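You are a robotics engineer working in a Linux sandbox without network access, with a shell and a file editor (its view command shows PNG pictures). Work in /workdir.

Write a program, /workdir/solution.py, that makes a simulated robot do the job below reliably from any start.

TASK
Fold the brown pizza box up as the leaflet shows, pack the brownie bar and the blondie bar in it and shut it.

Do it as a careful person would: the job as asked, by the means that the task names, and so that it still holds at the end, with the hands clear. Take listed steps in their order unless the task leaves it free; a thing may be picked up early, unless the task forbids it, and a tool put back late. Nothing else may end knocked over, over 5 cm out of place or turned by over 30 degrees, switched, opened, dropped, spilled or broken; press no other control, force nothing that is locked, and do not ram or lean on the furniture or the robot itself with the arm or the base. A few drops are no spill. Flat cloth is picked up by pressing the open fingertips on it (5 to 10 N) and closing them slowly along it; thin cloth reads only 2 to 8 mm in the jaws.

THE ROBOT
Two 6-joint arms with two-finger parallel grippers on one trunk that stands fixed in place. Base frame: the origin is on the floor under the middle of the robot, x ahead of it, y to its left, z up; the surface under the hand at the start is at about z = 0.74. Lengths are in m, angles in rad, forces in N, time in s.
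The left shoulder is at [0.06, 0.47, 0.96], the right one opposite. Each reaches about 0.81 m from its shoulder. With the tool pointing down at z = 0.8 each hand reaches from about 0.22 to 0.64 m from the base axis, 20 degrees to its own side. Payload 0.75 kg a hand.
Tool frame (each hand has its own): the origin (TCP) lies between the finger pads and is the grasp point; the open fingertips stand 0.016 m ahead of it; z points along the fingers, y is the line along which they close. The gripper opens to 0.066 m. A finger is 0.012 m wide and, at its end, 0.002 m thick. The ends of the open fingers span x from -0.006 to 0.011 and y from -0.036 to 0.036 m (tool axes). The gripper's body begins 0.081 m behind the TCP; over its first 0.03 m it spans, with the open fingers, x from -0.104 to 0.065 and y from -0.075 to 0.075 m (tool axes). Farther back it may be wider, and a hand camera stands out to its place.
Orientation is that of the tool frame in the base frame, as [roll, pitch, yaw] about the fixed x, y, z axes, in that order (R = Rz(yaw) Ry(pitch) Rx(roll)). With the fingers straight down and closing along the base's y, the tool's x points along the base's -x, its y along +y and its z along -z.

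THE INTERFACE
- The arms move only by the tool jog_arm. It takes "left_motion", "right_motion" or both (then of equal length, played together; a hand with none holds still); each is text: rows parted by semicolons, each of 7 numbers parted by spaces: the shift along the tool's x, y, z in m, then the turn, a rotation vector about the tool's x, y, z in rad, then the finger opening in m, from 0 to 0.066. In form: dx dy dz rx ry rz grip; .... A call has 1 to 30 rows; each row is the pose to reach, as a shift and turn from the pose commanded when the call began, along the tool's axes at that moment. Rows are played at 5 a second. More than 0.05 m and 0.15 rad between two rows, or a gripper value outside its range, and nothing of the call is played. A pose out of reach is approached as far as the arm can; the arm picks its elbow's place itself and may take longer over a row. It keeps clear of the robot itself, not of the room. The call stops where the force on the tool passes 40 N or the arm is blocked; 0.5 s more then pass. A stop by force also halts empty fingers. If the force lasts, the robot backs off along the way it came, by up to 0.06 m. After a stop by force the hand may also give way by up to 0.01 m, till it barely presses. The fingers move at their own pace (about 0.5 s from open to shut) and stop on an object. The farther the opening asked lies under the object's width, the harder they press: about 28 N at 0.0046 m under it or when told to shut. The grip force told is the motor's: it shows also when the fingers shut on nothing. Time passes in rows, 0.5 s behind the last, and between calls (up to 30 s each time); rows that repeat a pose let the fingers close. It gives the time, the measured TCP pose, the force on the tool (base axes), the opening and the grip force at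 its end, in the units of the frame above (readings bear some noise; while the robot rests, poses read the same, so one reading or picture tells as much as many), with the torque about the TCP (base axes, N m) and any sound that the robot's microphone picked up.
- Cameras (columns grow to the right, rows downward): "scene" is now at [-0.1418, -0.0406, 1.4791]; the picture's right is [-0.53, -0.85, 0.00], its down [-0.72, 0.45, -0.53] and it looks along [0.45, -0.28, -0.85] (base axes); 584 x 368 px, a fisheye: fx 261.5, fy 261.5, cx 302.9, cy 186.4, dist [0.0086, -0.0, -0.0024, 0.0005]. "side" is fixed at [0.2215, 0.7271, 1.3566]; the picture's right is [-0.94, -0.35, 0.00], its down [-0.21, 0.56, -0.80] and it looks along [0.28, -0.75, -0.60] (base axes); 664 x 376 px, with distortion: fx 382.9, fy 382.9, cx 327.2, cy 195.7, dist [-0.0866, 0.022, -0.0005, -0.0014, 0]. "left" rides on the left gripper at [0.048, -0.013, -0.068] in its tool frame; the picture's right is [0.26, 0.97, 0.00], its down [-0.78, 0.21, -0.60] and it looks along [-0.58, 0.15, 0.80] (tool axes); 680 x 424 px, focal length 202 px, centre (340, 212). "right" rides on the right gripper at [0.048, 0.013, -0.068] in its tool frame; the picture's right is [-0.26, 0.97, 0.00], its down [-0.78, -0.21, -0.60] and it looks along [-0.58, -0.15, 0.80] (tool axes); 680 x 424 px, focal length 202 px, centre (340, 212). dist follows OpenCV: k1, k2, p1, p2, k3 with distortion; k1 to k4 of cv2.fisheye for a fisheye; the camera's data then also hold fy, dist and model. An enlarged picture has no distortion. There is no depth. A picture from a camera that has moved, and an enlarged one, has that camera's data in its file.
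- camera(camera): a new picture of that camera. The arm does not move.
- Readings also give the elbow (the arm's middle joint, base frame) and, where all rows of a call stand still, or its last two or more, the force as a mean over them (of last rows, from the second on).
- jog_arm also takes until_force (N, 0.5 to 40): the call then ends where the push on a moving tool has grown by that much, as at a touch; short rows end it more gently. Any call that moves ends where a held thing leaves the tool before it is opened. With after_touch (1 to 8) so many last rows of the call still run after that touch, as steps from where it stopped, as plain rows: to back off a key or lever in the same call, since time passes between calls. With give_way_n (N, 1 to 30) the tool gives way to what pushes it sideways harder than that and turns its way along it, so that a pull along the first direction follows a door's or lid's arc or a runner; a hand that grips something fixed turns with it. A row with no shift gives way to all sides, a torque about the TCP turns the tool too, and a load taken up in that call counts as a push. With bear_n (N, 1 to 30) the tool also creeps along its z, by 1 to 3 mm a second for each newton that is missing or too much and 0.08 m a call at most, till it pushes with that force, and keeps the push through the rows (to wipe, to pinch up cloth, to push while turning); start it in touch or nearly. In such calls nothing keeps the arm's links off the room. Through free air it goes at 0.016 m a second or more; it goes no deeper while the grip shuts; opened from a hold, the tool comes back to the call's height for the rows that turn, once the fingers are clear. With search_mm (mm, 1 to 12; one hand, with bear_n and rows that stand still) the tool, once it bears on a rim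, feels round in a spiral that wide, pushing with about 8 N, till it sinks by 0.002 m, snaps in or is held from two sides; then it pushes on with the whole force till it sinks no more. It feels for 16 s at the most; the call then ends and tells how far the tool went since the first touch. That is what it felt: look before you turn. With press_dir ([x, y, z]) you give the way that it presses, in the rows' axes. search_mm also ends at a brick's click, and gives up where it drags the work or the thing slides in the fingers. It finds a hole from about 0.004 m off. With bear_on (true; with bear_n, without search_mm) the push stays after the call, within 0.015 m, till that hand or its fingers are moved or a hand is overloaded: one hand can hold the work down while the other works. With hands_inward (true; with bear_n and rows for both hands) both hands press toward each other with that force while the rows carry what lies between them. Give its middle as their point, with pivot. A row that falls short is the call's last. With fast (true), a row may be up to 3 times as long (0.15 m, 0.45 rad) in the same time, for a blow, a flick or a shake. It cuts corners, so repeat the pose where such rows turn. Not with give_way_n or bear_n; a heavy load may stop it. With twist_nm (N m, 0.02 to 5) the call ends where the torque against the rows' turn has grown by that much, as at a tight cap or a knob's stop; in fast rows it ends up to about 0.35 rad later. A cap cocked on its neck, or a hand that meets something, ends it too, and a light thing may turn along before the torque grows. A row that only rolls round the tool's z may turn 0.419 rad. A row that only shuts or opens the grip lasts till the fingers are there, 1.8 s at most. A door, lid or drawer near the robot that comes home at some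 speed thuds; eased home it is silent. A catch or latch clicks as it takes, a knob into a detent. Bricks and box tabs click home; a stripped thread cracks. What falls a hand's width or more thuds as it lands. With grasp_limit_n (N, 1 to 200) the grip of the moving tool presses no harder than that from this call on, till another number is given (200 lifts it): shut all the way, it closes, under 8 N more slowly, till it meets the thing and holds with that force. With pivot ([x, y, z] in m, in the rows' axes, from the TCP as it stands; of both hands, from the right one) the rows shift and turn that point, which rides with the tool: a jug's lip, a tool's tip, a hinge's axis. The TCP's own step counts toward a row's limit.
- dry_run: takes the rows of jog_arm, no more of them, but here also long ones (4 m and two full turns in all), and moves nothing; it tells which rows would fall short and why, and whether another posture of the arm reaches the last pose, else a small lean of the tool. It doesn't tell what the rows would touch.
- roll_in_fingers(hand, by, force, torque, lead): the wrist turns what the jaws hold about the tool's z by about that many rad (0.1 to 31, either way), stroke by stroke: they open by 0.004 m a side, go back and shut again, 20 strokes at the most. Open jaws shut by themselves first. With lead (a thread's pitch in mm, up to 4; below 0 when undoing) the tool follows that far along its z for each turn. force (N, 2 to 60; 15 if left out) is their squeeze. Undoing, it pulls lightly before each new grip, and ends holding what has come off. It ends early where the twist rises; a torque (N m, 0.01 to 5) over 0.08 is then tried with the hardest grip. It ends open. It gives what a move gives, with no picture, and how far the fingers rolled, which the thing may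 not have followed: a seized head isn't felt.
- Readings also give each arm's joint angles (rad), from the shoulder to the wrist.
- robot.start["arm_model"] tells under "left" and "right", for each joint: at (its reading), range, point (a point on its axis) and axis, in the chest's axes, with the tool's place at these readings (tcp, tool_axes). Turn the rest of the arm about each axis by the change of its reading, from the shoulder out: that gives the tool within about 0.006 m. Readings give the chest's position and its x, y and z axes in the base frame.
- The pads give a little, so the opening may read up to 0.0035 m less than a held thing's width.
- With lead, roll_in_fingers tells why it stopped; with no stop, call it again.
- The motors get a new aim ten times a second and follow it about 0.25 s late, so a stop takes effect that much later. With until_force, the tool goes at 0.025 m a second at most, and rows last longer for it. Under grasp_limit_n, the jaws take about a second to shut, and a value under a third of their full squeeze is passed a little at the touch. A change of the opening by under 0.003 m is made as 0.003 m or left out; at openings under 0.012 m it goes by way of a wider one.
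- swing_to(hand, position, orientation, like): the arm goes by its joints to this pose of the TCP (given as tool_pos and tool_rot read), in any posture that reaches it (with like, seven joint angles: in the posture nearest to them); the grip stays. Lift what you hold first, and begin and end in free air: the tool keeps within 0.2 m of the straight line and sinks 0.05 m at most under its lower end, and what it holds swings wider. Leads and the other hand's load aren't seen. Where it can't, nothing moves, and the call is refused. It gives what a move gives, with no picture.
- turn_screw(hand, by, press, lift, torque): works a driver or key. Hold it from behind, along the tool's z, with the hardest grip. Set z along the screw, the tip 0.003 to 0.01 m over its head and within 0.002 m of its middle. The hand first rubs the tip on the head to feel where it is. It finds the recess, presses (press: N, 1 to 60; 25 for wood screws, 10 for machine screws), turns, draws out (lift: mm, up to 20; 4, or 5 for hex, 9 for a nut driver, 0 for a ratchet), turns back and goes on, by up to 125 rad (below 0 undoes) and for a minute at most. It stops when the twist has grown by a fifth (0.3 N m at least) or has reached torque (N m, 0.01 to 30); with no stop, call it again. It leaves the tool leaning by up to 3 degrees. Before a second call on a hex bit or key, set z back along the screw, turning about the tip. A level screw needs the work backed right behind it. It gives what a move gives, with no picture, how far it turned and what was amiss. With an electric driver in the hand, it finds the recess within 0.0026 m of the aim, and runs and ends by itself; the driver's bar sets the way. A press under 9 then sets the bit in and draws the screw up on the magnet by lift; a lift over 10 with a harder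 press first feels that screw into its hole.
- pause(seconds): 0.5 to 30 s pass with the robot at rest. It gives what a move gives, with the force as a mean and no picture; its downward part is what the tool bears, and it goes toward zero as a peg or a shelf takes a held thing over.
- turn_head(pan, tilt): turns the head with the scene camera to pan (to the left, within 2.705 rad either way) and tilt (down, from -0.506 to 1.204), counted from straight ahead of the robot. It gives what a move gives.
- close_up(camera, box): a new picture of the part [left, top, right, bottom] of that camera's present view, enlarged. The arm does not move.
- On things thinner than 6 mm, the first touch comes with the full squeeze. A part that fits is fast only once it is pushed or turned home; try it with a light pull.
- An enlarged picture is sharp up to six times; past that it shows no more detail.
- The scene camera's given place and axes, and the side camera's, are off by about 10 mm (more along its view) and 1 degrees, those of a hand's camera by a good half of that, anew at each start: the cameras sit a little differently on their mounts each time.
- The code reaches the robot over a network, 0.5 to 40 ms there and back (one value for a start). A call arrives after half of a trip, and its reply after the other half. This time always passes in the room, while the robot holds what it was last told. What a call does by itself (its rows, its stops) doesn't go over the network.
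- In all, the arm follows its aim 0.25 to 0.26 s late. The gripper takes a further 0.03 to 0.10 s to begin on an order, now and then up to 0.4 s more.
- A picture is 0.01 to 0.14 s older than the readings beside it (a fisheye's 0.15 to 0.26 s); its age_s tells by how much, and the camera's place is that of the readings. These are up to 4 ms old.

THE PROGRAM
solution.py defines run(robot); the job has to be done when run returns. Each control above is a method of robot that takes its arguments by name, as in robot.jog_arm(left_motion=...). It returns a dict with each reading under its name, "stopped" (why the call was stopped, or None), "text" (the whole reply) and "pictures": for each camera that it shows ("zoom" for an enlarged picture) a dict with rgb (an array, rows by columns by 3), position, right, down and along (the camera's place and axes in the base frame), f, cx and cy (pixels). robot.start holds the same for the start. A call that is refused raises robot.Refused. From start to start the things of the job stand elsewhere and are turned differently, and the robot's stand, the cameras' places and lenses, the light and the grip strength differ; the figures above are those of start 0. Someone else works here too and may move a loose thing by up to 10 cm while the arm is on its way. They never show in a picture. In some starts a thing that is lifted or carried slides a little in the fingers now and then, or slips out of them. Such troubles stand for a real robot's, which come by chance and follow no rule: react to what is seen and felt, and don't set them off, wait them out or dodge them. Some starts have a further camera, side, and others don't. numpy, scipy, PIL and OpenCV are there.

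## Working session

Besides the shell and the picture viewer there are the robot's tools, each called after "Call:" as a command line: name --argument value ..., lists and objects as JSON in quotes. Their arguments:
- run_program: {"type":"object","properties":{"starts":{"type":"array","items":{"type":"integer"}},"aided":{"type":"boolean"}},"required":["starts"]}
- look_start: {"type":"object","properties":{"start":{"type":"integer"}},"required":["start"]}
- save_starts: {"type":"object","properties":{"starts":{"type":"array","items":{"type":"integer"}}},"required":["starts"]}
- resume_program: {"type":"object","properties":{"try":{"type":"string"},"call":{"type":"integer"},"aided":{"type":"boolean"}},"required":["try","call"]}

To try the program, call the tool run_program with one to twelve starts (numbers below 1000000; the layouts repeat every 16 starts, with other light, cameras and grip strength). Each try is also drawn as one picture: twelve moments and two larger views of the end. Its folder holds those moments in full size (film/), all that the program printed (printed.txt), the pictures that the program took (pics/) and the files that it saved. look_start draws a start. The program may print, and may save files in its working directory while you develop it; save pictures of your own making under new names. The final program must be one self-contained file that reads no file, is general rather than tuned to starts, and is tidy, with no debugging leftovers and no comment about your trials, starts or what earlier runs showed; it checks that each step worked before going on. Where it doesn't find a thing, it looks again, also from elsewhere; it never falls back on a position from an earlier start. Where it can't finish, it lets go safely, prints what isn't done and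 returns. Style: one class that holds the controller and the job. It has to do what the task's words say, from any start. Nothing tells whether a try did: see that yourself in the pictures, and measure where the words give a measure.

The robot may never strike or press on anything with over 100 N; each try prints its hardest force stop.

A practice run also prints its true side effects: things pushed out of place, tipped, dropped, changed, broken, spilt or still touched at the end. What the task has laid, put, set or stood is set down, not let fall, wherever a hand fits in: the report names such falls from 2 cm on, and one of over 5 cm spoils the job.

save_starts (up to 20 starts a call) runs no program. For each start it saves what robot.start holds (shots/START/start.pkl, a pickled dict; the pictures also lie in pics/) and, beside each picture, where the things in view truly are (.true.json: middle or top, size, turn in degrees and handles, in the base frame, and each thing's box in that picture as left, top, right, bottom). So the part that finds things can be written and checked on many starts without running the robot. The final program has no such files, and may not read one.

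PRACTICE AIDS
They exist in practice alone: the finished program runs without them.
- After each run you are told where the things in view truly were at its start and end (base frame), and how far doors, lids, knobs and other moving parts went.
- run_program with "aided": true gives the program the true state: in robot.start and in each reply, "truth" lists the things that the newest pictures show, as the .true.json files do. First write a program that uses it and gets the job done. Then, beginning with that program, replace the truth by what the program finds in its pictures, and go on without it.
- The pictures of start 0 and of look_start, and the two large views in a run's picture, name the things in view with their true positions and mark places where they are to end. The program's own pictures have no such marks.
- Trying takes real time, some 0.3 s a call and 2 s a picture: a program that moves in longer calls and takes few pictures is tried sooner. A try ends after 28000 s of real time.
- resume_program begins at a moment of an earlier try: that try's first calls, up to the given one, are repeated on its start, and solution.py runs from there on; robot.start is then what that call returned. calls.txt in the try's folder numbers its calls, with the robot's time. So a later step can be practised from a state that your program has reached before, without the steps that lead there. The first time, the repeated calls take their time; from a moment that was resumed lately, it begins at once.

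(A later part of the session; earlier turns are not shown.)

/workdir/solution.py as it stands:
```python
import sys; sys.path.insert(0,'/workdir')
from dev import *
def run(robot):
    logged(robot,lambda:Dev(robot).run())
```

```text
truly, at the start (base frame, m): brown pizza box middle [0.344, 0.151, 0.741], turned 25.0 degrees; brownie bar middle [0.497, -0.1, 0.75], turned 44.0 degrees; brown pizza box inside top [0.343, 0.152, 0.742], turned 25.0 degrees; blondie bar middle [0.635, 0.196, 0.75], turned 5.0 degrees; brown pizza box right back ear middle [0.398, 0.309, 0.741], turned to 0.0 degrees (shut 90.0, open 0.0); brown pizza box right side middle [0.45, 0.201, 0.741], turned to 0.0 degrees (shut 90.0, open 0.0); brown pizza box back wall middle [0.292, 0.26, 0.741], turned to -0.0 degrees (shut 90.0, open 0.0); brown pizza box right lid wing middle [0.339, 0.416, 0.741], turned to 0.0 degrees (shut 90.0, open 0.0); brown pizza box left front ear middle [0.29, -0.009, 0.741], turned to -0.0 degrees (shut 90.0, open 0.0); brown pizza box inner wall middle [0.419, -0.009, 0.741], turned to -0.0 degrees (shut 90.0, open 0.0); brown pizza box wall top middle [0.407, 0.016, 0.741], turned to -0.0 degrees (shut 90.0, open 0.0); brown pizza box lid middle [0.243, 0.366, 0.741], turned to 0.0 degrees (shut 90.0, open 0.0); brown pizza box front wall middle [0.395, 0.042, 0.741], turned to -0.0 degrees (shut 90.0, open 0.0); brown pizza box right front ear middle [0.501, 0.091, 0.741], turned to -0.0 degrees (shut 90.0, open 0.0); leaflet middle [0.412, 0.591, 0.873], turned -46.0 degrees; brown pizza box left back ear middle [0.187, 0.21, 0.741], turned to 0.0 degrees (shut 90.0, open 0.0)
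truly, at the end (base frame, m): brown pizza box middle [0.413, -0.043, 0.741], turned 8.0 degrees; brownie bar middle [0.422, -0.072, 0.752], turned 8.0 degrees; brown pizza box inside top [0.413, -0.042, 0.742], turned 8.0 degrees; blondie bar middle [0.408, -0.005, 0.752], turned 8.0 degrees; brown pizza box wall top middle [0.426, -0.134, 0.793], turned to 88.7 degrees (shut 90.0, open 0.0); brown pizza box left front ear middle [0.365, -0.143, 0.767], turned to 89.6 degrees (shut 90.0, open 0.0); leaflet middle [0.412, 0.591, 0.873], turned -46.0 degrees; brown pizza box front wall middle [0.427, -0.137, 0.767], turned to 89.5 degrees (shut 90.0, open 0.0); brown pizza box inner wall middle [0.426, -0.132, 0.768], turned to 90.5 degrees (shut 90.0, open 0.0); brown pizza box lid flap middle [0.425, -0.129, 0.769], turned to 89.5 degrees (shut 90.0, open 0.0); brown pizza box right front ear middle [0.488, -0.125, 0.767], turned to 89.6 degrees (shut 90.0, open 0.0); brown pizza box left lid wing middle [0.327, -0.056, 0.771], turned to 91.5 degrees (shut 90.0, open 0.0); brown pizza box left side middle [0.322, -0.056, 0.767], turned to 89.3 degrees (shut 90.0, open 0.0); brown pizza box lid middle [0.412, -0.039, 0.792], turned to 90.7 degrees (shut 90.0, open 0.0); brown pizza box back wall middle [0.399, 0.051, 0.767], turned to 90.0 degrees (shut 90.0, open 0.0); brown pizza box left back ear middle [0.337, 0.039, 0.767], turned to 89.6 degrees (shut 90.0, open 0.0)
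truly, parts that move: brown pizza box right back ear turns from 90 (shut) to 0 (open) degrees: 0 at the start, -12.8 to 151.7 on the way, 89.6 at the end; brown pizza box right side turns from 90 (shut) to 0 (open) degrees: 0 at the start, 0 to 144 on the way, 89.2 at the end; brown pizza box back wall turns from 90 (shut) to 0 (open) degrees: -0 at the start, -1.3 to 90.5 on the way, 90 at the end; brown pizza box right lid wing turns from 90 (shut) to 0 (open) degrees: 0 at the start, 0 to 152.8 on the way, 91.2 at the end; brown pizza box left front ear turns from 90 (shut) to 0 (open) degrees: -0 at the start, -12.7 to 134.4 on the way, 89.6 at the end; brown pizza box inner wall turns from 90 (shut) to 0 (open) degrees: -0 at the start, -0 to 127.6 on the way, 90.5 at the end; brown pizza box wall top turns from 90 (shut) to 0 (open) degrees: -0 at the start, -0.3 to 90.8 on the way, 88.7 at the end; brown pizza box lid turns from 90 (shut) to 0 (open) degrees: 0 at the start, -1.6 to 90.7 on the way, 90.7 at the end
0 setbacks

start 122: the program ran to its end; ended at 828 s after 391 calls; force stops 0; side effects: none; picture: runs/077_start122/film.png
truly, at the start (base frame, m): brown pizza box middle [0.317, -0.01, 0.741], turned 7.0 degrees; brownie bar middle [0.31, -0.298, 0.75], turned 15.0 degrees; brown pizza box inside top [0.317, -0.009, 0.742], turned 7.0 degrees; blondie bar middle [0.525, -0.291, 0.75], turned -6.0 degrees; brown pizza box back wall middle [0.303, 0.11, 0.741], turned to -0.0 degrees (shut 90.0, open 0.0); brown pizza box left side middle [0.201, -0.024, 0.741], turned to 0.0 degrees (shut 90.0, open 0.0); brown pizza box left back ear middle [0.187, 0.095, 0.741], turned to 0.0 degrees (shut 90.0, open 0.0);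 brown pizza box right side middle [0.433, 0.004, 0.741], turned to 0.0 degrees (shut 90.0, open 0.0); brown pizza box inner wall middle [0.339, -0.186, 0.741], turned to -0.0 degrees (shut 90.0, open 0.0); brown pizza box front wall middle [0.332, -0.13, 0.741], turned to -0.0 degrees (shut 90.0, open 0.0); brown pizza box right back ear middle [0.419, 0.123, 0.741], turned to 0.0 degrees (shut 90.0, open 0.0); brown pizza box left front ear middle [0.216, -0.145, 0.741], turned to -0.0 degrees (shut 90.0, open 0.0); brown pizza box wall top middle [0.335, -0.158, 0.741], turned to -0.0 degrees (shut 90.0, open 0.0); brown pizza box lid middle [0.289, 0.226, 0.741], turned to 0.0 degrees (shut 90.0, open 0.0); brown pizza box right front ear middle [0.448, -0.116, 0.741], turned to -0.0 degrees (shut 90.0, open 0.0); brown pizza box left lid wing middle [0.18, 0.217, 0.741], turned to 0.0 degrees (shut 90.0, open 0.0)
truly, at the end (base frame, m): brown pizza box middle [0.403, -0.041, 0.741], turned 10.0 degrees; brownie bar middle [0.406, 0.0, 0.752], turned 9.0 degrees; brown pizza box inside top [0.403, -0.04, 0.742], turned 10.0 degrees; blondie bar middle [0.416, -0.072, 0.752], turned 10.0 degrees; brown pizza box left front ear middle [0.357, -0.142, 0.767], turned to 89.6 degrees (shut 90.0, open 0.0); brown pizza box wall top middle [0.419, -0.132, 0.793], turned to 86.7 degrees (shut 90.0, open 0.0); brown pizza box front wall middle [0.419, -0.135, 0.767], turned to 89.5 degrees (shut 90.0, open 0.0); brown pizza box inner wall middle [0.418, -0.13, 0.768], turned to 92.5 degrees (shut 90.0, open 0.0); brown pizza box lid flap middle [0.418, -0.127, 0.769], turned to 89.9 degrees (shut 90.0, open 0.0); brown pizza box right front ear middle [0.48, -0.122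, 0.767], turned to 89.6 degrees (shut 90.0, open 0.0); brown pizza box left lid wing middle [0.317, -0.056, 0.771], turned to 90.9 degrees (shut 90.0, open 0.0); brown pizza box left side middle [0.313, -0.056, 0.767], turned to 89.2 degrees (shut 90.0, open 0.0); brown pizza box lid middle [0.403, -0.038, 0.792], turned to 90.4 degrees (shut 90.0, open 0.0); brown pizza box back wall middle [0.388, 0.052, 0.767], turned to 90.3 degrees (shut 90.0, open 0.0); brown pizza box left back ear middle [0.325, 0.039, 0.767], turned to 89.8 degrees (shut 90.0, open 0.0); brown pizza box right back ear middle [0.451, 0.06, 0.767], turned to 89.8 degrees (shut 90.0, open 0.0)
truly, parts that move: brown pizza box back wall turns from 90 (shut) to 0 (open) degrees: -0 at the start, -0.8 to 90.5 on the way, 90.3 at the end; brown pizza box left side turns from 90 (shut) to 0 (open) degrees: 0 at the start, 0 to 142.3 on the way, 89.2 at the end; brown pizza box left back ear turns from 90 (shut) to 0 (open) degrees: 0 at the start, -6 to 149.1 on the way, 89.8 at the end; brown pizza box right side turns from 90 (shut) to 0 (open) degrees: 0 at the start, 0 to 140.9 on the way, 89.2 at the end; brown pizza box inner wall turns from 90 (shut) to 0 (open) degrees: -0 at the start, -0 to 128 on the way, 92.5 at the end; brown pizza box front wall turns from 90 (shut) to 0 (open) degrees: -0 at the start, -0.1 to 90.5 on the way, 89.5 at the end; brown pizza box right back ear turns from 90 (shut) to 0 (open) degrees: 0 at the start, -6.6 to 152.4 on the way, 89.8 at the end; brown pizza box left front ear turns from 90 (shut) to 0 (open) degrees: -0 at the start, -5.8 to 134.2 on the way, 89.6 at the end
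0 setbacks

start 126: the program ran to its end; ended at 905 s after 431 calls; force stops 0; side effects: none; picture: runs/077_start126/film.png
truly, at the start (base frame, m): brown pizza box middle [0.31, 0.174, 0.741], turned 39.0 degrees; brownie bar middle [0.471, -0.06, 0.75], turned 56.0 degrees; brown pizza box inside top [0.31, 0.175, 0.742], turned 39.0 degrees; blondie bar middle [0.6, 0.16, 0.75], turned 66.0 degrees; leaflet middle [0.569, 0.463, 0.873], turned -43.0 degrees; brown pizza box left front ear middle [0.297, 0.006, 0.741], turned to -0.0 degrees (shut 90.0, open 0.0); brown pizza box right back ear middle [0.325, 0.341, 0.741], turned to 0.0 degrees (shut 90.0, open 0.0); brown pizza box right side middle [0.401, 0.248, 0.741], turned to 0.0 degrees (shut 90.0, open 0.0); brown pizza box left side middle [0.22, 0.1, 0.741], turned to 0.0 degrees (shut 90.0, open 0.0); brown pizza box front wall middle [0.387, 0.08, 0.741], turned to -0.0 degrees (shut 90.0, open 0.0); brown pizza box wall top middle [0.405, 0.058, 0.741], turned to -0.0 degrees (shut 90.0, open 0.0); brown pizza box inner wall middle [0.423, 0.037, 0.741], turned to -0.0 degrees (shut 90.0, open 0.0); brown pizza box right lid wing middle [0.241, 0.429, 0.741], turned to 0.0 degrees (shut 90.0, open 0.0); brown pizza box back wall middle [0.234, 0.267, 0.741], turned to -0.0 degrees (shut 90.0, open 0.0); brown pizza box right front ear middle [0.478, 0.154, 0.741], turned to -0.0 degrees (shut 90.0, open 0.0); brown pizza box left back ear middle [0.144, 0.193, 0.741], turned to 0.0 degrees (shut 90.0, open 0.0)
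truly, at the end (base frame, m): brown pizza box middle [0.41, -0.037, 0.741], turned 9.0 degrees; brownie bar middle [0.422, -0.067, 0.752], turned 9.0 degrees; brown pizza box inside top [0.41, -0.036, 0.742], turned 9.0 degrees; blondie bar middle [0.407, 0.002, 0.752], turned -171.0 degrees; brown pizza box left front ear middle [0.363, -0.139, 0.767], turned to 89.6 degrees (shut 90.0, open 0.0); brown pizza box wall top middle [0.425, -0.129, 0.793], turned to 86.8 degrees (shut 90.0, open 0.0); leaflet middle [0.569, 0.463, 0.873], turned -43.0 degrees; brown pizza box front wall middle [0.425, -0.131, 0.767], turned to 89.5 degrees (shut 90.0, open 0.0); brown pizza box inner wall middle [0.424, -0.126, 0.768], turned to 92.4 degrees (shut 90.0, open 0.0); brown pizza box lid flap middle [0.424, -0.123, 0.769], turned to 88.8 degrees (shut 90.0, open 0.0); brown pizza box right front ear middle [0.486, -0.119, 0.767], turned to 89.6 degrees (shut 90.0, open 0.0); brown pizza box left lid wing middle [0.324, -0.051, 0.771], turned to 91.4 degrees (shut 90.0, open 0.0); brown pizza box back wall middle [0.395, 0.056, 0.767], turned to 89.2 degrees (shut 90.0, open 0.0); brown pizza box left side middle [0.32, -0.052, 0.767], turned to 89.3 degrees (shut 90.0, open 0.0); brown pizza box left back ear middle [0.333, 0.044, 0.767], turned to 89.6 degrees (shut 90.0, open 0.0); brown pizza box lid middle [0.409, -0.033, 0.792], turned to 91.3 degrees (shut 90.0, open 0.0)
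truly, parts that move: brown pizza box left front ear turns from 90 (shut) to 0 (open) degrees: -0 at the start, -3.7 to 134.8 on the way, 89.6 at the end; brown pizza box right back ear turns from 90 (shut) to 0 (open) degrees: 0 at the start, -8.1 to 152.4 on the way, 89.5 at the end; brown pizza box right side turns from 90 (shut) to 0 (open) degrees: 0 at the start, 0 to 141.7 on the way, 89.2 at the end; brown pizza box left side turns from 90 (shut) to 0 (open) degrees: 0 at the start, 0 to 141.1 on the way, 89.3 at the end; brown pizza box front wall turns from 90 (shut) to 0 (open) degrees: -0 at the start, -0.1 to 90.5 on the way, 89.5 at the end; brown pizza box wall top turns from 90 (shut) to 0 (open) degrees: -0 at the start, -0 to 91.1 on the way, 86.8 at the end; brown pizza box inner wall turns from 90 (shut) to 0 (open) degrees: -0 at the start, -0 to 130.9 on the way, 92.4 at the end; brown pizza box right lid wing turns from 90 (shut) to 0 (open) degrees: 0 at the start, 0 to 149.4 on the way, 89 at the end
0 setbacks

start 127: the program ran to its end; ended at 1021 s after 484 calls; force stops 0; side effects: none; picture: runs/077_start127/film.png
truly, at the start (base frame, m): brown pizza box middle [0.461, 0.014, 0.741], turned 12.0 degrees; brownie bar middle [0.366, -0.29, 0.75], turned 5.0 degrees; brown pizza box inside top [0.46, 0.015, 0.742], turned 12.0 degrees; blondie bar middle [0.652, -0.264, 0.75], turned 9.0 degrees; brown pizza box left back ear middle [0.321, 0.106, 0.741], turned to 0.0 degrees (shut 90.0, open 0.0); brown pizza box left side middle [0.346, -0.011, 0.741], turned to 0.0 degrees (shut 90.0, open 0.0); brown pizza box back wall middle [0.435, 0.132, 0.741], turned to -0.0 degrees (shut 90.0, open 0.0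); brown pizza box left lid wing middle [0.303, 0.227, 0.741], turned to 0.0 degrees (shut 90.0, open 0.0); brown pizza box lid middle [0.41, 0.246, 0.741], turned to 0.0 degrees (shut 90.0, open 0.0); brown pizza box left front ear middle [0.372, -0.13, 0.741], turned to -0.0 degrees (shut 90.0, open 0.0); brown pizza box right back ear middle [0.549, 0.156, 0.741], turned to 0.0 degrees (shut 90.0, open 0.0); brown pizza box front wall middle [0.486, -0.104, 0.741], turned to -0.0 degrees (shut 90.0, open 0.0); brown pizza box right side middle [0.575, 0.039, 0.741], turned to 0.0 degrees (shut 90.0, open 0.0); brown pizza box right lid wing middle [0.515, 0.273, 0.741], turned to 0.0 degrees (shut 90.0, open 0.0); brown pizza box wall top middle [0.492, -0.132, 0.741], turned to -0.0 degrees (shut 90.0, open 0.0); brown pizza box inner wall middle [0.498, -0.159, 0.741], turned to -0.0 degrees (shut 90.0, open 0.0)
truly, at the end (base frame, m): brown pizza box middle [0.416, -0.042, 0.741], turned 9.0 degrees; brownie bar middle [0.415, -0.001, 0.752], turned 10.0 degrees; brown pizza box inside top [0.416, -0.041, 0.742], turned 9.0 degrees; blondie bar middle [0.424, -0.072, 0.752], turned 9.0 degrees; brown pizza box wall top middle [0.43, -0.134, 0.793], turned to 86.0 degrees (shut 90.0, open 0.0); brown pizza box left front ear middle [0.369, -0.143, 0.767], turned to 89.6 degrees (shut 90.0, open 0.0); brown pizza box front wall middle [0.431, -0.136, 0.767], turned to 89.5 degrees (shut 90.0, open 0.0); brown pizza box inner wall middle [0.43, -0.131, 0.768], turned to 93.2 degrees (shut 90.0, open 0.0); brown pizza box lid flap middle [0.43, -0.128, 0.766], turned to 88.9 degrees (shut 90.0, open 0.0); brown pizza box right front ear middle [0.492, -0.124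, 0.767], turned to 89.6 degrees (shut 90.0, open 0.0); brown pizza box left lid wing middle [0.33, -0.056, 0.77], turned to 90.6 degrees (shut 90.0, open 0.0); brown pizza box left side middle [0.326, -0.056, 0.767], turned to 89.3 degrees (shut 90.0, open 0.0); brown pizza box lid middle [0.416, -0.039, 0.791], turned to 91.3 degrees (shut 90.0, open 0.0); brown pizza box back wall middle [0.402, 0.051, 0.767], turned to 90.2 degrees (shut 90.0, open 0.0); brown pizza box left back ear middle [0.339, 0.039, 0.767], turned to 89.7 degrees (shut 90.0, open 0.0); brown pizza box right back ear middle [0.465, 0.059, 0.767], turned to 89.7 degrees (shut 90.0, open 0.0)
truly, parts that move: brown pizza box left back ear turns from 90 (shut) to 0 (open) degrees: 0 at the start, -9 to 149.2 on the way, 89.7 at the end; brown pizza box left side turns from 90 (shut) to 0 (open) degrees: 0 at the start, 0 to 142.3 on the way, 89.3 at the end; brown pizza box back wall turns from 90 (shut) to 0 (open) degrees: -0 at the start, -0.7 to 90.5 on the way, 90.2 at the end; brown pizza box left lid wing turns from 90 (shut) to 0 (open) degrees: 0 at the start, 0 to 151.9 on the way, 90.6 at the end; brown pizza box lid turns from 90 (shut) to 0 (open) degrees: 0 at the start, -3.7 to 91.3 on the way, 91.3 at the end; brown pizza box left front ear turns from 90 (shut) to 0 (open) degrees: -0 at the start, -9.1 to 134.6 on the way, 89.6 at the end; brown pizza box right back ear turns from 90 (shut) to 0 (open) degrees: 0 at the start, -7.7 to 151.1 on the way, 89.7 at the end; brown pizza box front wall turns from 90 (shut) to 0 (open) degrees: -0 at the start, -0.1 to 91 on the way, 89.5 at the end
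1 setbacks
```

```bash
cd /workdir && ls && for s in 113 115 127; do echo "== $s"; grep -B8 -A2 ^SETBACK runs/077_start$s/log.txt | cut -c1-190; done
```

```text
__pycache__
bat.py
bat2.py
build.py
col.py
dev.py
e.py
ed.py
edit1.py
edit2.py
edit3.py
edit4.py
ev.py
evs.py
final.py
final_v1.py
fing.py
flat0.py
fv.py
geo.py
job.py
job_v1.py
job_v2.py
job_v3.py
job_v4.py
job_v5.py
job_v6.py
job_v7.py
kin0.py
lg.py
lib0.py
lib1.py
mk.sh
mock.py
mont.py
pics
raw.py
rl.py
runs
sab.py
shf.py
shots
show.py
solution.py
srch.py
start0
t1.py
t10.py
t11.py
t12.py
t13.py
t14.py
t15.py
t16.py
t17.py
t18.py
t19.py
t2.py
t20.py
t21.py
t22.py
t23.py
t24.py
t25.py
t26.py
t27.py
t28.py
t29.py
t3.py
t4.py
t5.py
t6.py
t7.py
t8.py
t9.py
tile.py
tmp
top.py
vis.py
== 113
hold 21 [ 0. -1. 21.] [  0.4 -20.8   4.5] 
  fit#225 hover 572/587  dbox [ 1.8 -2.3  0.1] true-fit [ 7.4 -2.4 -0.2] 
  fit#228 hover 526/545  dbox [0.1 1.4 0. ] true-fit [ 7.4 -3.5 -0.3] 
level 1.7  BOX [ 7.5 -3.9 -0.3]
caught err [ 0.9 -1.3  3.5] 
up err [-3.5 -2.6 -4.4] flap=18
  fit#235 hover 556/586  dbox [ 0.1 -0.8 -0.1] true-fit [ 7.4 -3.1 -0.1] flap:19/18
STOPPED 237 raise_back/raise_lid stopped in row 6 (left hand): the force on the tool passed its limit at 45 N (the readings
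SETBACK stopped in row 6 (left hand): the force on the tool passed its limit at 45 N (the readings are from after the stop); the commanded pose is now the measured one 
box 0.94 [410.  -40.    9.9]  BOX [  7.4 -11.5  -0.9]
  fit#255 find_anew 1018/1063  dbox [ 4.2 -1.  -0.1] true-fit [ 6.8 -2.  -0.7] 
  fit#258 hover 601/644  dbox [-1.5  2.1 -0. ] true-fit [ 8.3 -4.  -0.7] 
firmed [ 2. -1. 22.] [  2.9 -90.9  56.4] top=89 inner=92 BOX [ 9.2 -5.  -0.5]
hold 21 [-3. -4. 26.] [  2.3 -21.9   4.6] 
  fit#266 hover 563/592  dbox [ 1.6 -2.   0.1] true-fit [ 7.6 -4.  -0.6] 
STOPPED 268 raise_back/raise_lid stopped in row 7 (left hand): the force on the tool passed its limit at 48 N (the readings
SETBACK stopped in row 7 (left hand): the force on the tool passed its limit at 48 N (the readings are from after the stop); the commanded pose is now the measured one  BOX [ 7.5 -3.4 -0.6]
box 0.94 [414.  -48.    9.7]  BOX [  8.5 -11.4  -0.6]
  fit#286 find_anew 898/1108  dbox [ 1.8 -1.7 -0.2] true-fit [ 6.2 -1.3 -0.4] 
== 115
lift err [0.9 1.6 3.2] top=12 inner=16
scoop err [-4.6  7.2  0.1] top=1 inner=4 FFE=92
  fit#239 pry 583/669  dbox [0.8 0.6 0. ] true-fit [-0.2  8.5  0.5] top:-8/1 inner:9/4
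level -0.6 FFE=77
caught err [ 5.5  2.3 -0.2] 
HIGH 242 pry/raise_front left [-2.  8. 33.] [  0.  -8. -25.]
lift err [ 0.8 10.7  6.9] top=14 inner=32
scoop err [0.2 5.4 3.3] front=10 top=11 inner=51 back=2 TILT 2
SETBACK a panel would not come off the table  TILT 2
box 0.93 [390.   12.    8.1] front=-0 top=3 inner=29 back=0 BOX [-9.7 12.4  0.5]
  fit#261 find_anew 1310/1438  dbox [ 4.9  0.4 -0.1] true-fit [-2.9  6.6  0.5] front:5/-0 top:7/3 inner:6/29
== 127
level 1.4 
caught err [3.3 5.8 1.5] 
up err [-6.6 -3.8 -6.9] 
  fit#290 hover 540/554  dbox [ 0.9 -0.3 -0.1] true-fit [ 6.1 -2.7 -0. ] NBE:89/86
  fit#293 hover 481/504  dbox [0.5 0.3 0. ] true-fit [ 6.3 -3.2 -0.1] NBE:89/86
level 1.0 
caught err [2.6 6.9 1.4] 
up err [-1.9 -4.3 -4.5] 
SETBACK the lid would not come off the table 
box 0.91 [418.  -40.    9.2]  BOX [ 8.  -7.3 -0.6]
  fit#315 find_anew 1013/1075  dbox [ 3.4  2.6 -0.2] true-fit [ 3.6 -0.6 -0.4] 
```

```bash
cd /workdir && grep -n "    def " job.py | cut -c1-150 && wc job.py
```

```text
286:    def __init__(self, robot):
303:    def new_arm(self, name, sign):
308:    def restart(self, arm):
313:    def other(self, arm):
316:    def call(self, control, **arguments):
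323:    def joints(self, arm):
329:    def opening(self, arm):
332:    def box_frame(self, box=None):
336:    def pose(self, arm, tip=NONE, joints=None):
342:    def solve(self, arm, point, axes, near=None):
344:        def misses(joints):
359:    def queue(self, arm, joints, grip, force):
370:    def line(self, arm, point=None, axes=None, tip=TIP, grip=None, force=NONE, step=20.0, rows=1):
384:    def swing(self, arm, point, axes, tip=TIP, grip=None):
395:    def motion(self, arm, count):
405:    def rejoin(self, arm, command):
410:    def play(self, **options):
436:    def settle(self, *arms, tries=2):
438:        def miss(arm, goal):
454:    def facing(self, arm, fingers, closing):
459:    def homeward(self, arm):
464:    def within_reach(self, arm, point, axes):
473:    def rise(self, arm, height):
479:    def skyline(self, first, last, angles):
485:    def travel(self, arm, point, axes, tip=TIP, grip=None, height=90):
494:    def park(self, *arms):
501:    def stand_by(self, arm):
506:    def limit_grip(self, arm, newtons):
511:    def withdraw(self):
532:    def camera_pose(self, arm, joints, offsets, mount):
538:    def camera_mount(self, arm, mount):
543:    def view(self, picture, camera, slack):
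557:    def hand_view(self, arm):
563:    def scene_view(self, picture):
566:    def box_view(self):
573:    def match_edges(self, view, poses, reach):
607:        def slope(profile, width):
619:    def cover(self, view, poses):
627:    def fit(self, views, box, angles, slack, folds, reaches):
629:        def state():
634:        def slopes(edges, number):
635:            def turning(centre, axis):
666:    def from_above(self, view, height, centre, span, cell):
674:    def best_cover(self, top, evidence, shape, radius, yaws):
687:    def find_box(self, view, turns, state):
697:    def find_bar(self, view, name, centre, span, cell):
699:        def shape(places):
712:    def finger_outline(self):
725:    def find_fingers(self, arm, views):
730:        def outline(mount, shifts=NONE):
747:            def misses(mount):
757:    def adjust(self, sights, fingers):
759:        def misses(values):
777:    def scene_views(self):
786:    def survey(self, turns, states=({},)):
796:    def tour(self, arm):
809:    def sight(self, view, tilts):
818:    def calibrate(self):
841:    def interpret(self, views, choices, slack):
843:        def worth(fit):
847:        def best_of(states, box, angles, reaches):
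861:    def update(self, views, choices, slack):
871:    def locate(self, arm, *choices):
878:    def hover(self, arm, point, axes, tip=TIP, grip=None, choices=()):
884:    def look(self, *choices):
898:    def find_anew(self, *choices):
903:    def on_panel(self, name, spot, angles=None):
910:    def hold(self, arm, u, v, lean, force=25, closing=U):
923:    def carry(self, arms, goal, pull):
942:    def drag(self, goal, leeway=20):
966:    def let_go(self, arm, height=90):
970:    def hook(self, arm, inward, lean):
979:    def catch(self, arm, edge, inward, corner, push):
997:    def pry(self, arm, states, edge, inward, radius, lean):
1031:    def bend(self, name, goal, peak, stroke):
1042:    def pry_side(self, name):
1049:    def crease_side(self, name, peak):
1059:        def wall(angle, radius=38):
1078:    def raise_sides(self):
1086:    def pinch_fold(self, arm, name, spot, fingers, camera, peak, seconds=4):
1088:        def grasp(angle, back=0):
1112:    def fold_ear(self, name, peak):
1126:    def fold_front_ears(self):
1131:    def raise_front(self):
1155:    def astride(self, upper, lower):
1160:    def roll_inner_wall(self):
1164:        def pose(step):
1167:        def sinks(steps, level):
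1201:    def press_tabs(self):
1221:    def lock_front(self):
1223:        def latched():
1238:    def fold_back_ears(self):
1243:    def clamp(self, u, force):
1252:    def unclamp(self):
1257:    def firm_front(self):
1270:    def pry_lid(self):
1292:    def raise_back(self):
1296:        def grasp(back, away=0):
1327:    def raise_lid(self):
1336:    def hold_floor(self):
1341:    def fold_wing(self, name, peak):
1355:    def fold_flap(self, name, peak):
1359:    def fold_lid(self):
1368:    def in_box(self, place):
1373:    def spot_bar(self, name):
1380:    def box_distance(self, places, boxes):
1388:    def bare_table(self, top):
1395:    def free_places(self, place, boxes):
1409:    def comfortable(self, arm, point, axes):
1418:    def plan_move(self, place, goals, steepest):
1433:    def holds_bar(self, arm):
1436:    def pick_bar(self, name, place, planner):
1467:    def grip_bar(self, arm, place, grasp):
1486:    def release(self, arm, grip):
1492:    def move_bar(self, name, place, planner):
1517:    def clear_table(self):
1519:        def planner(start):
1535:    def lies_inside(self, place):
1539:    def plan_packing(self, place, slots):
1545:    def pack_bar(self, name, slots):
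1557:    def pack(self):
1569:    def behind_lid(self, along, back, lid):
1573:    def swing_lid(self):
1605:    def straddle(self, lid, flap, above=0):
1610:    def tuck_flap(self):
1648:    def shut(self):
1662:    def prepare(self):
1673:    def stages(self):
1675:        def either(part, high):
1689:    def persist(self, step, unknowns):
1703:    def run(self, first=0):
 1717 10775 89462 job.py
```

```bash
cd /workdir && cat build.py
```

```text
"""job.py -> solution.py (tidy final); `build.py dev` writes the dev stub instead"""
import sys,re,ast,subprocess
if sys.argv[1:]==['dev']:
    open('/workdir/solution.py','w').write("import sys; sys.path.insert(0,'/workdir')\nfrom dev import *\ndef run(robot):\n    logged(robot,lambda:Dev(robot).run())\n"); sys.exit()
out=[]
for l in open('/workdir/job.py').read().split('\n'):
    t=l.strip()
    if t.startswith(('self.note','self.save(')) or t.endswith('# dev'): continue
    out.append(l.replace('def run(self, first=0):','def run(self):'))
s='\n'.join(out).rstrip()+'\n\n\ndef run(robot):\n    PizzaBoxPacker(robot).run()\n'
compile(s,'solution','exec'); assert 'note' not in s.replace('denote','') and 'truth' not in s
open('/workdir/solution.py','w').write(s); open('/workdir/final.py','w').write(s)
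# unused names
tree=ast.parse(s); loads={n.id for n in ast.walk(tree) if isinstance(n,ast.Name) and isinstance(n.ctx,ast.Load)}|{n.attr for n in ast.walk(tree) if isinstance(n,ast.Attribute) and isinstance(n.ctx,ast.Load)}
for f in ast.walk(tree):
    if isinstance(f,ast.FunctionDef):
        if f.name not in loads and f.name not in('__init__','run'): print('unused function',f.name)
        L={n.id for n in ast.walk(f) if isinstance(n,ast.Name) and isinstance(n.ctx,ast.Load)}
        for n in ast.walk(f):
            k=n.id if isinstance(n,ast.Name) and isinstance(n.ctx,ast.Store) else n.arg if isinstance(n,ast.arg) else None
            if k and k not in L and k not in('_','self'): print('unused',k,'in',f.name)
for n in tree.body:
    if isinstance(n,ast.Assign):
        for m in ast.walk(n.targets[0]):
            if isinstance(m,ast.Name) and m.id not in loads: print('unused constant',m.id)
print(len(s.split('\n')),'lines; longest',max(map(len,s.split('\n'))))
```

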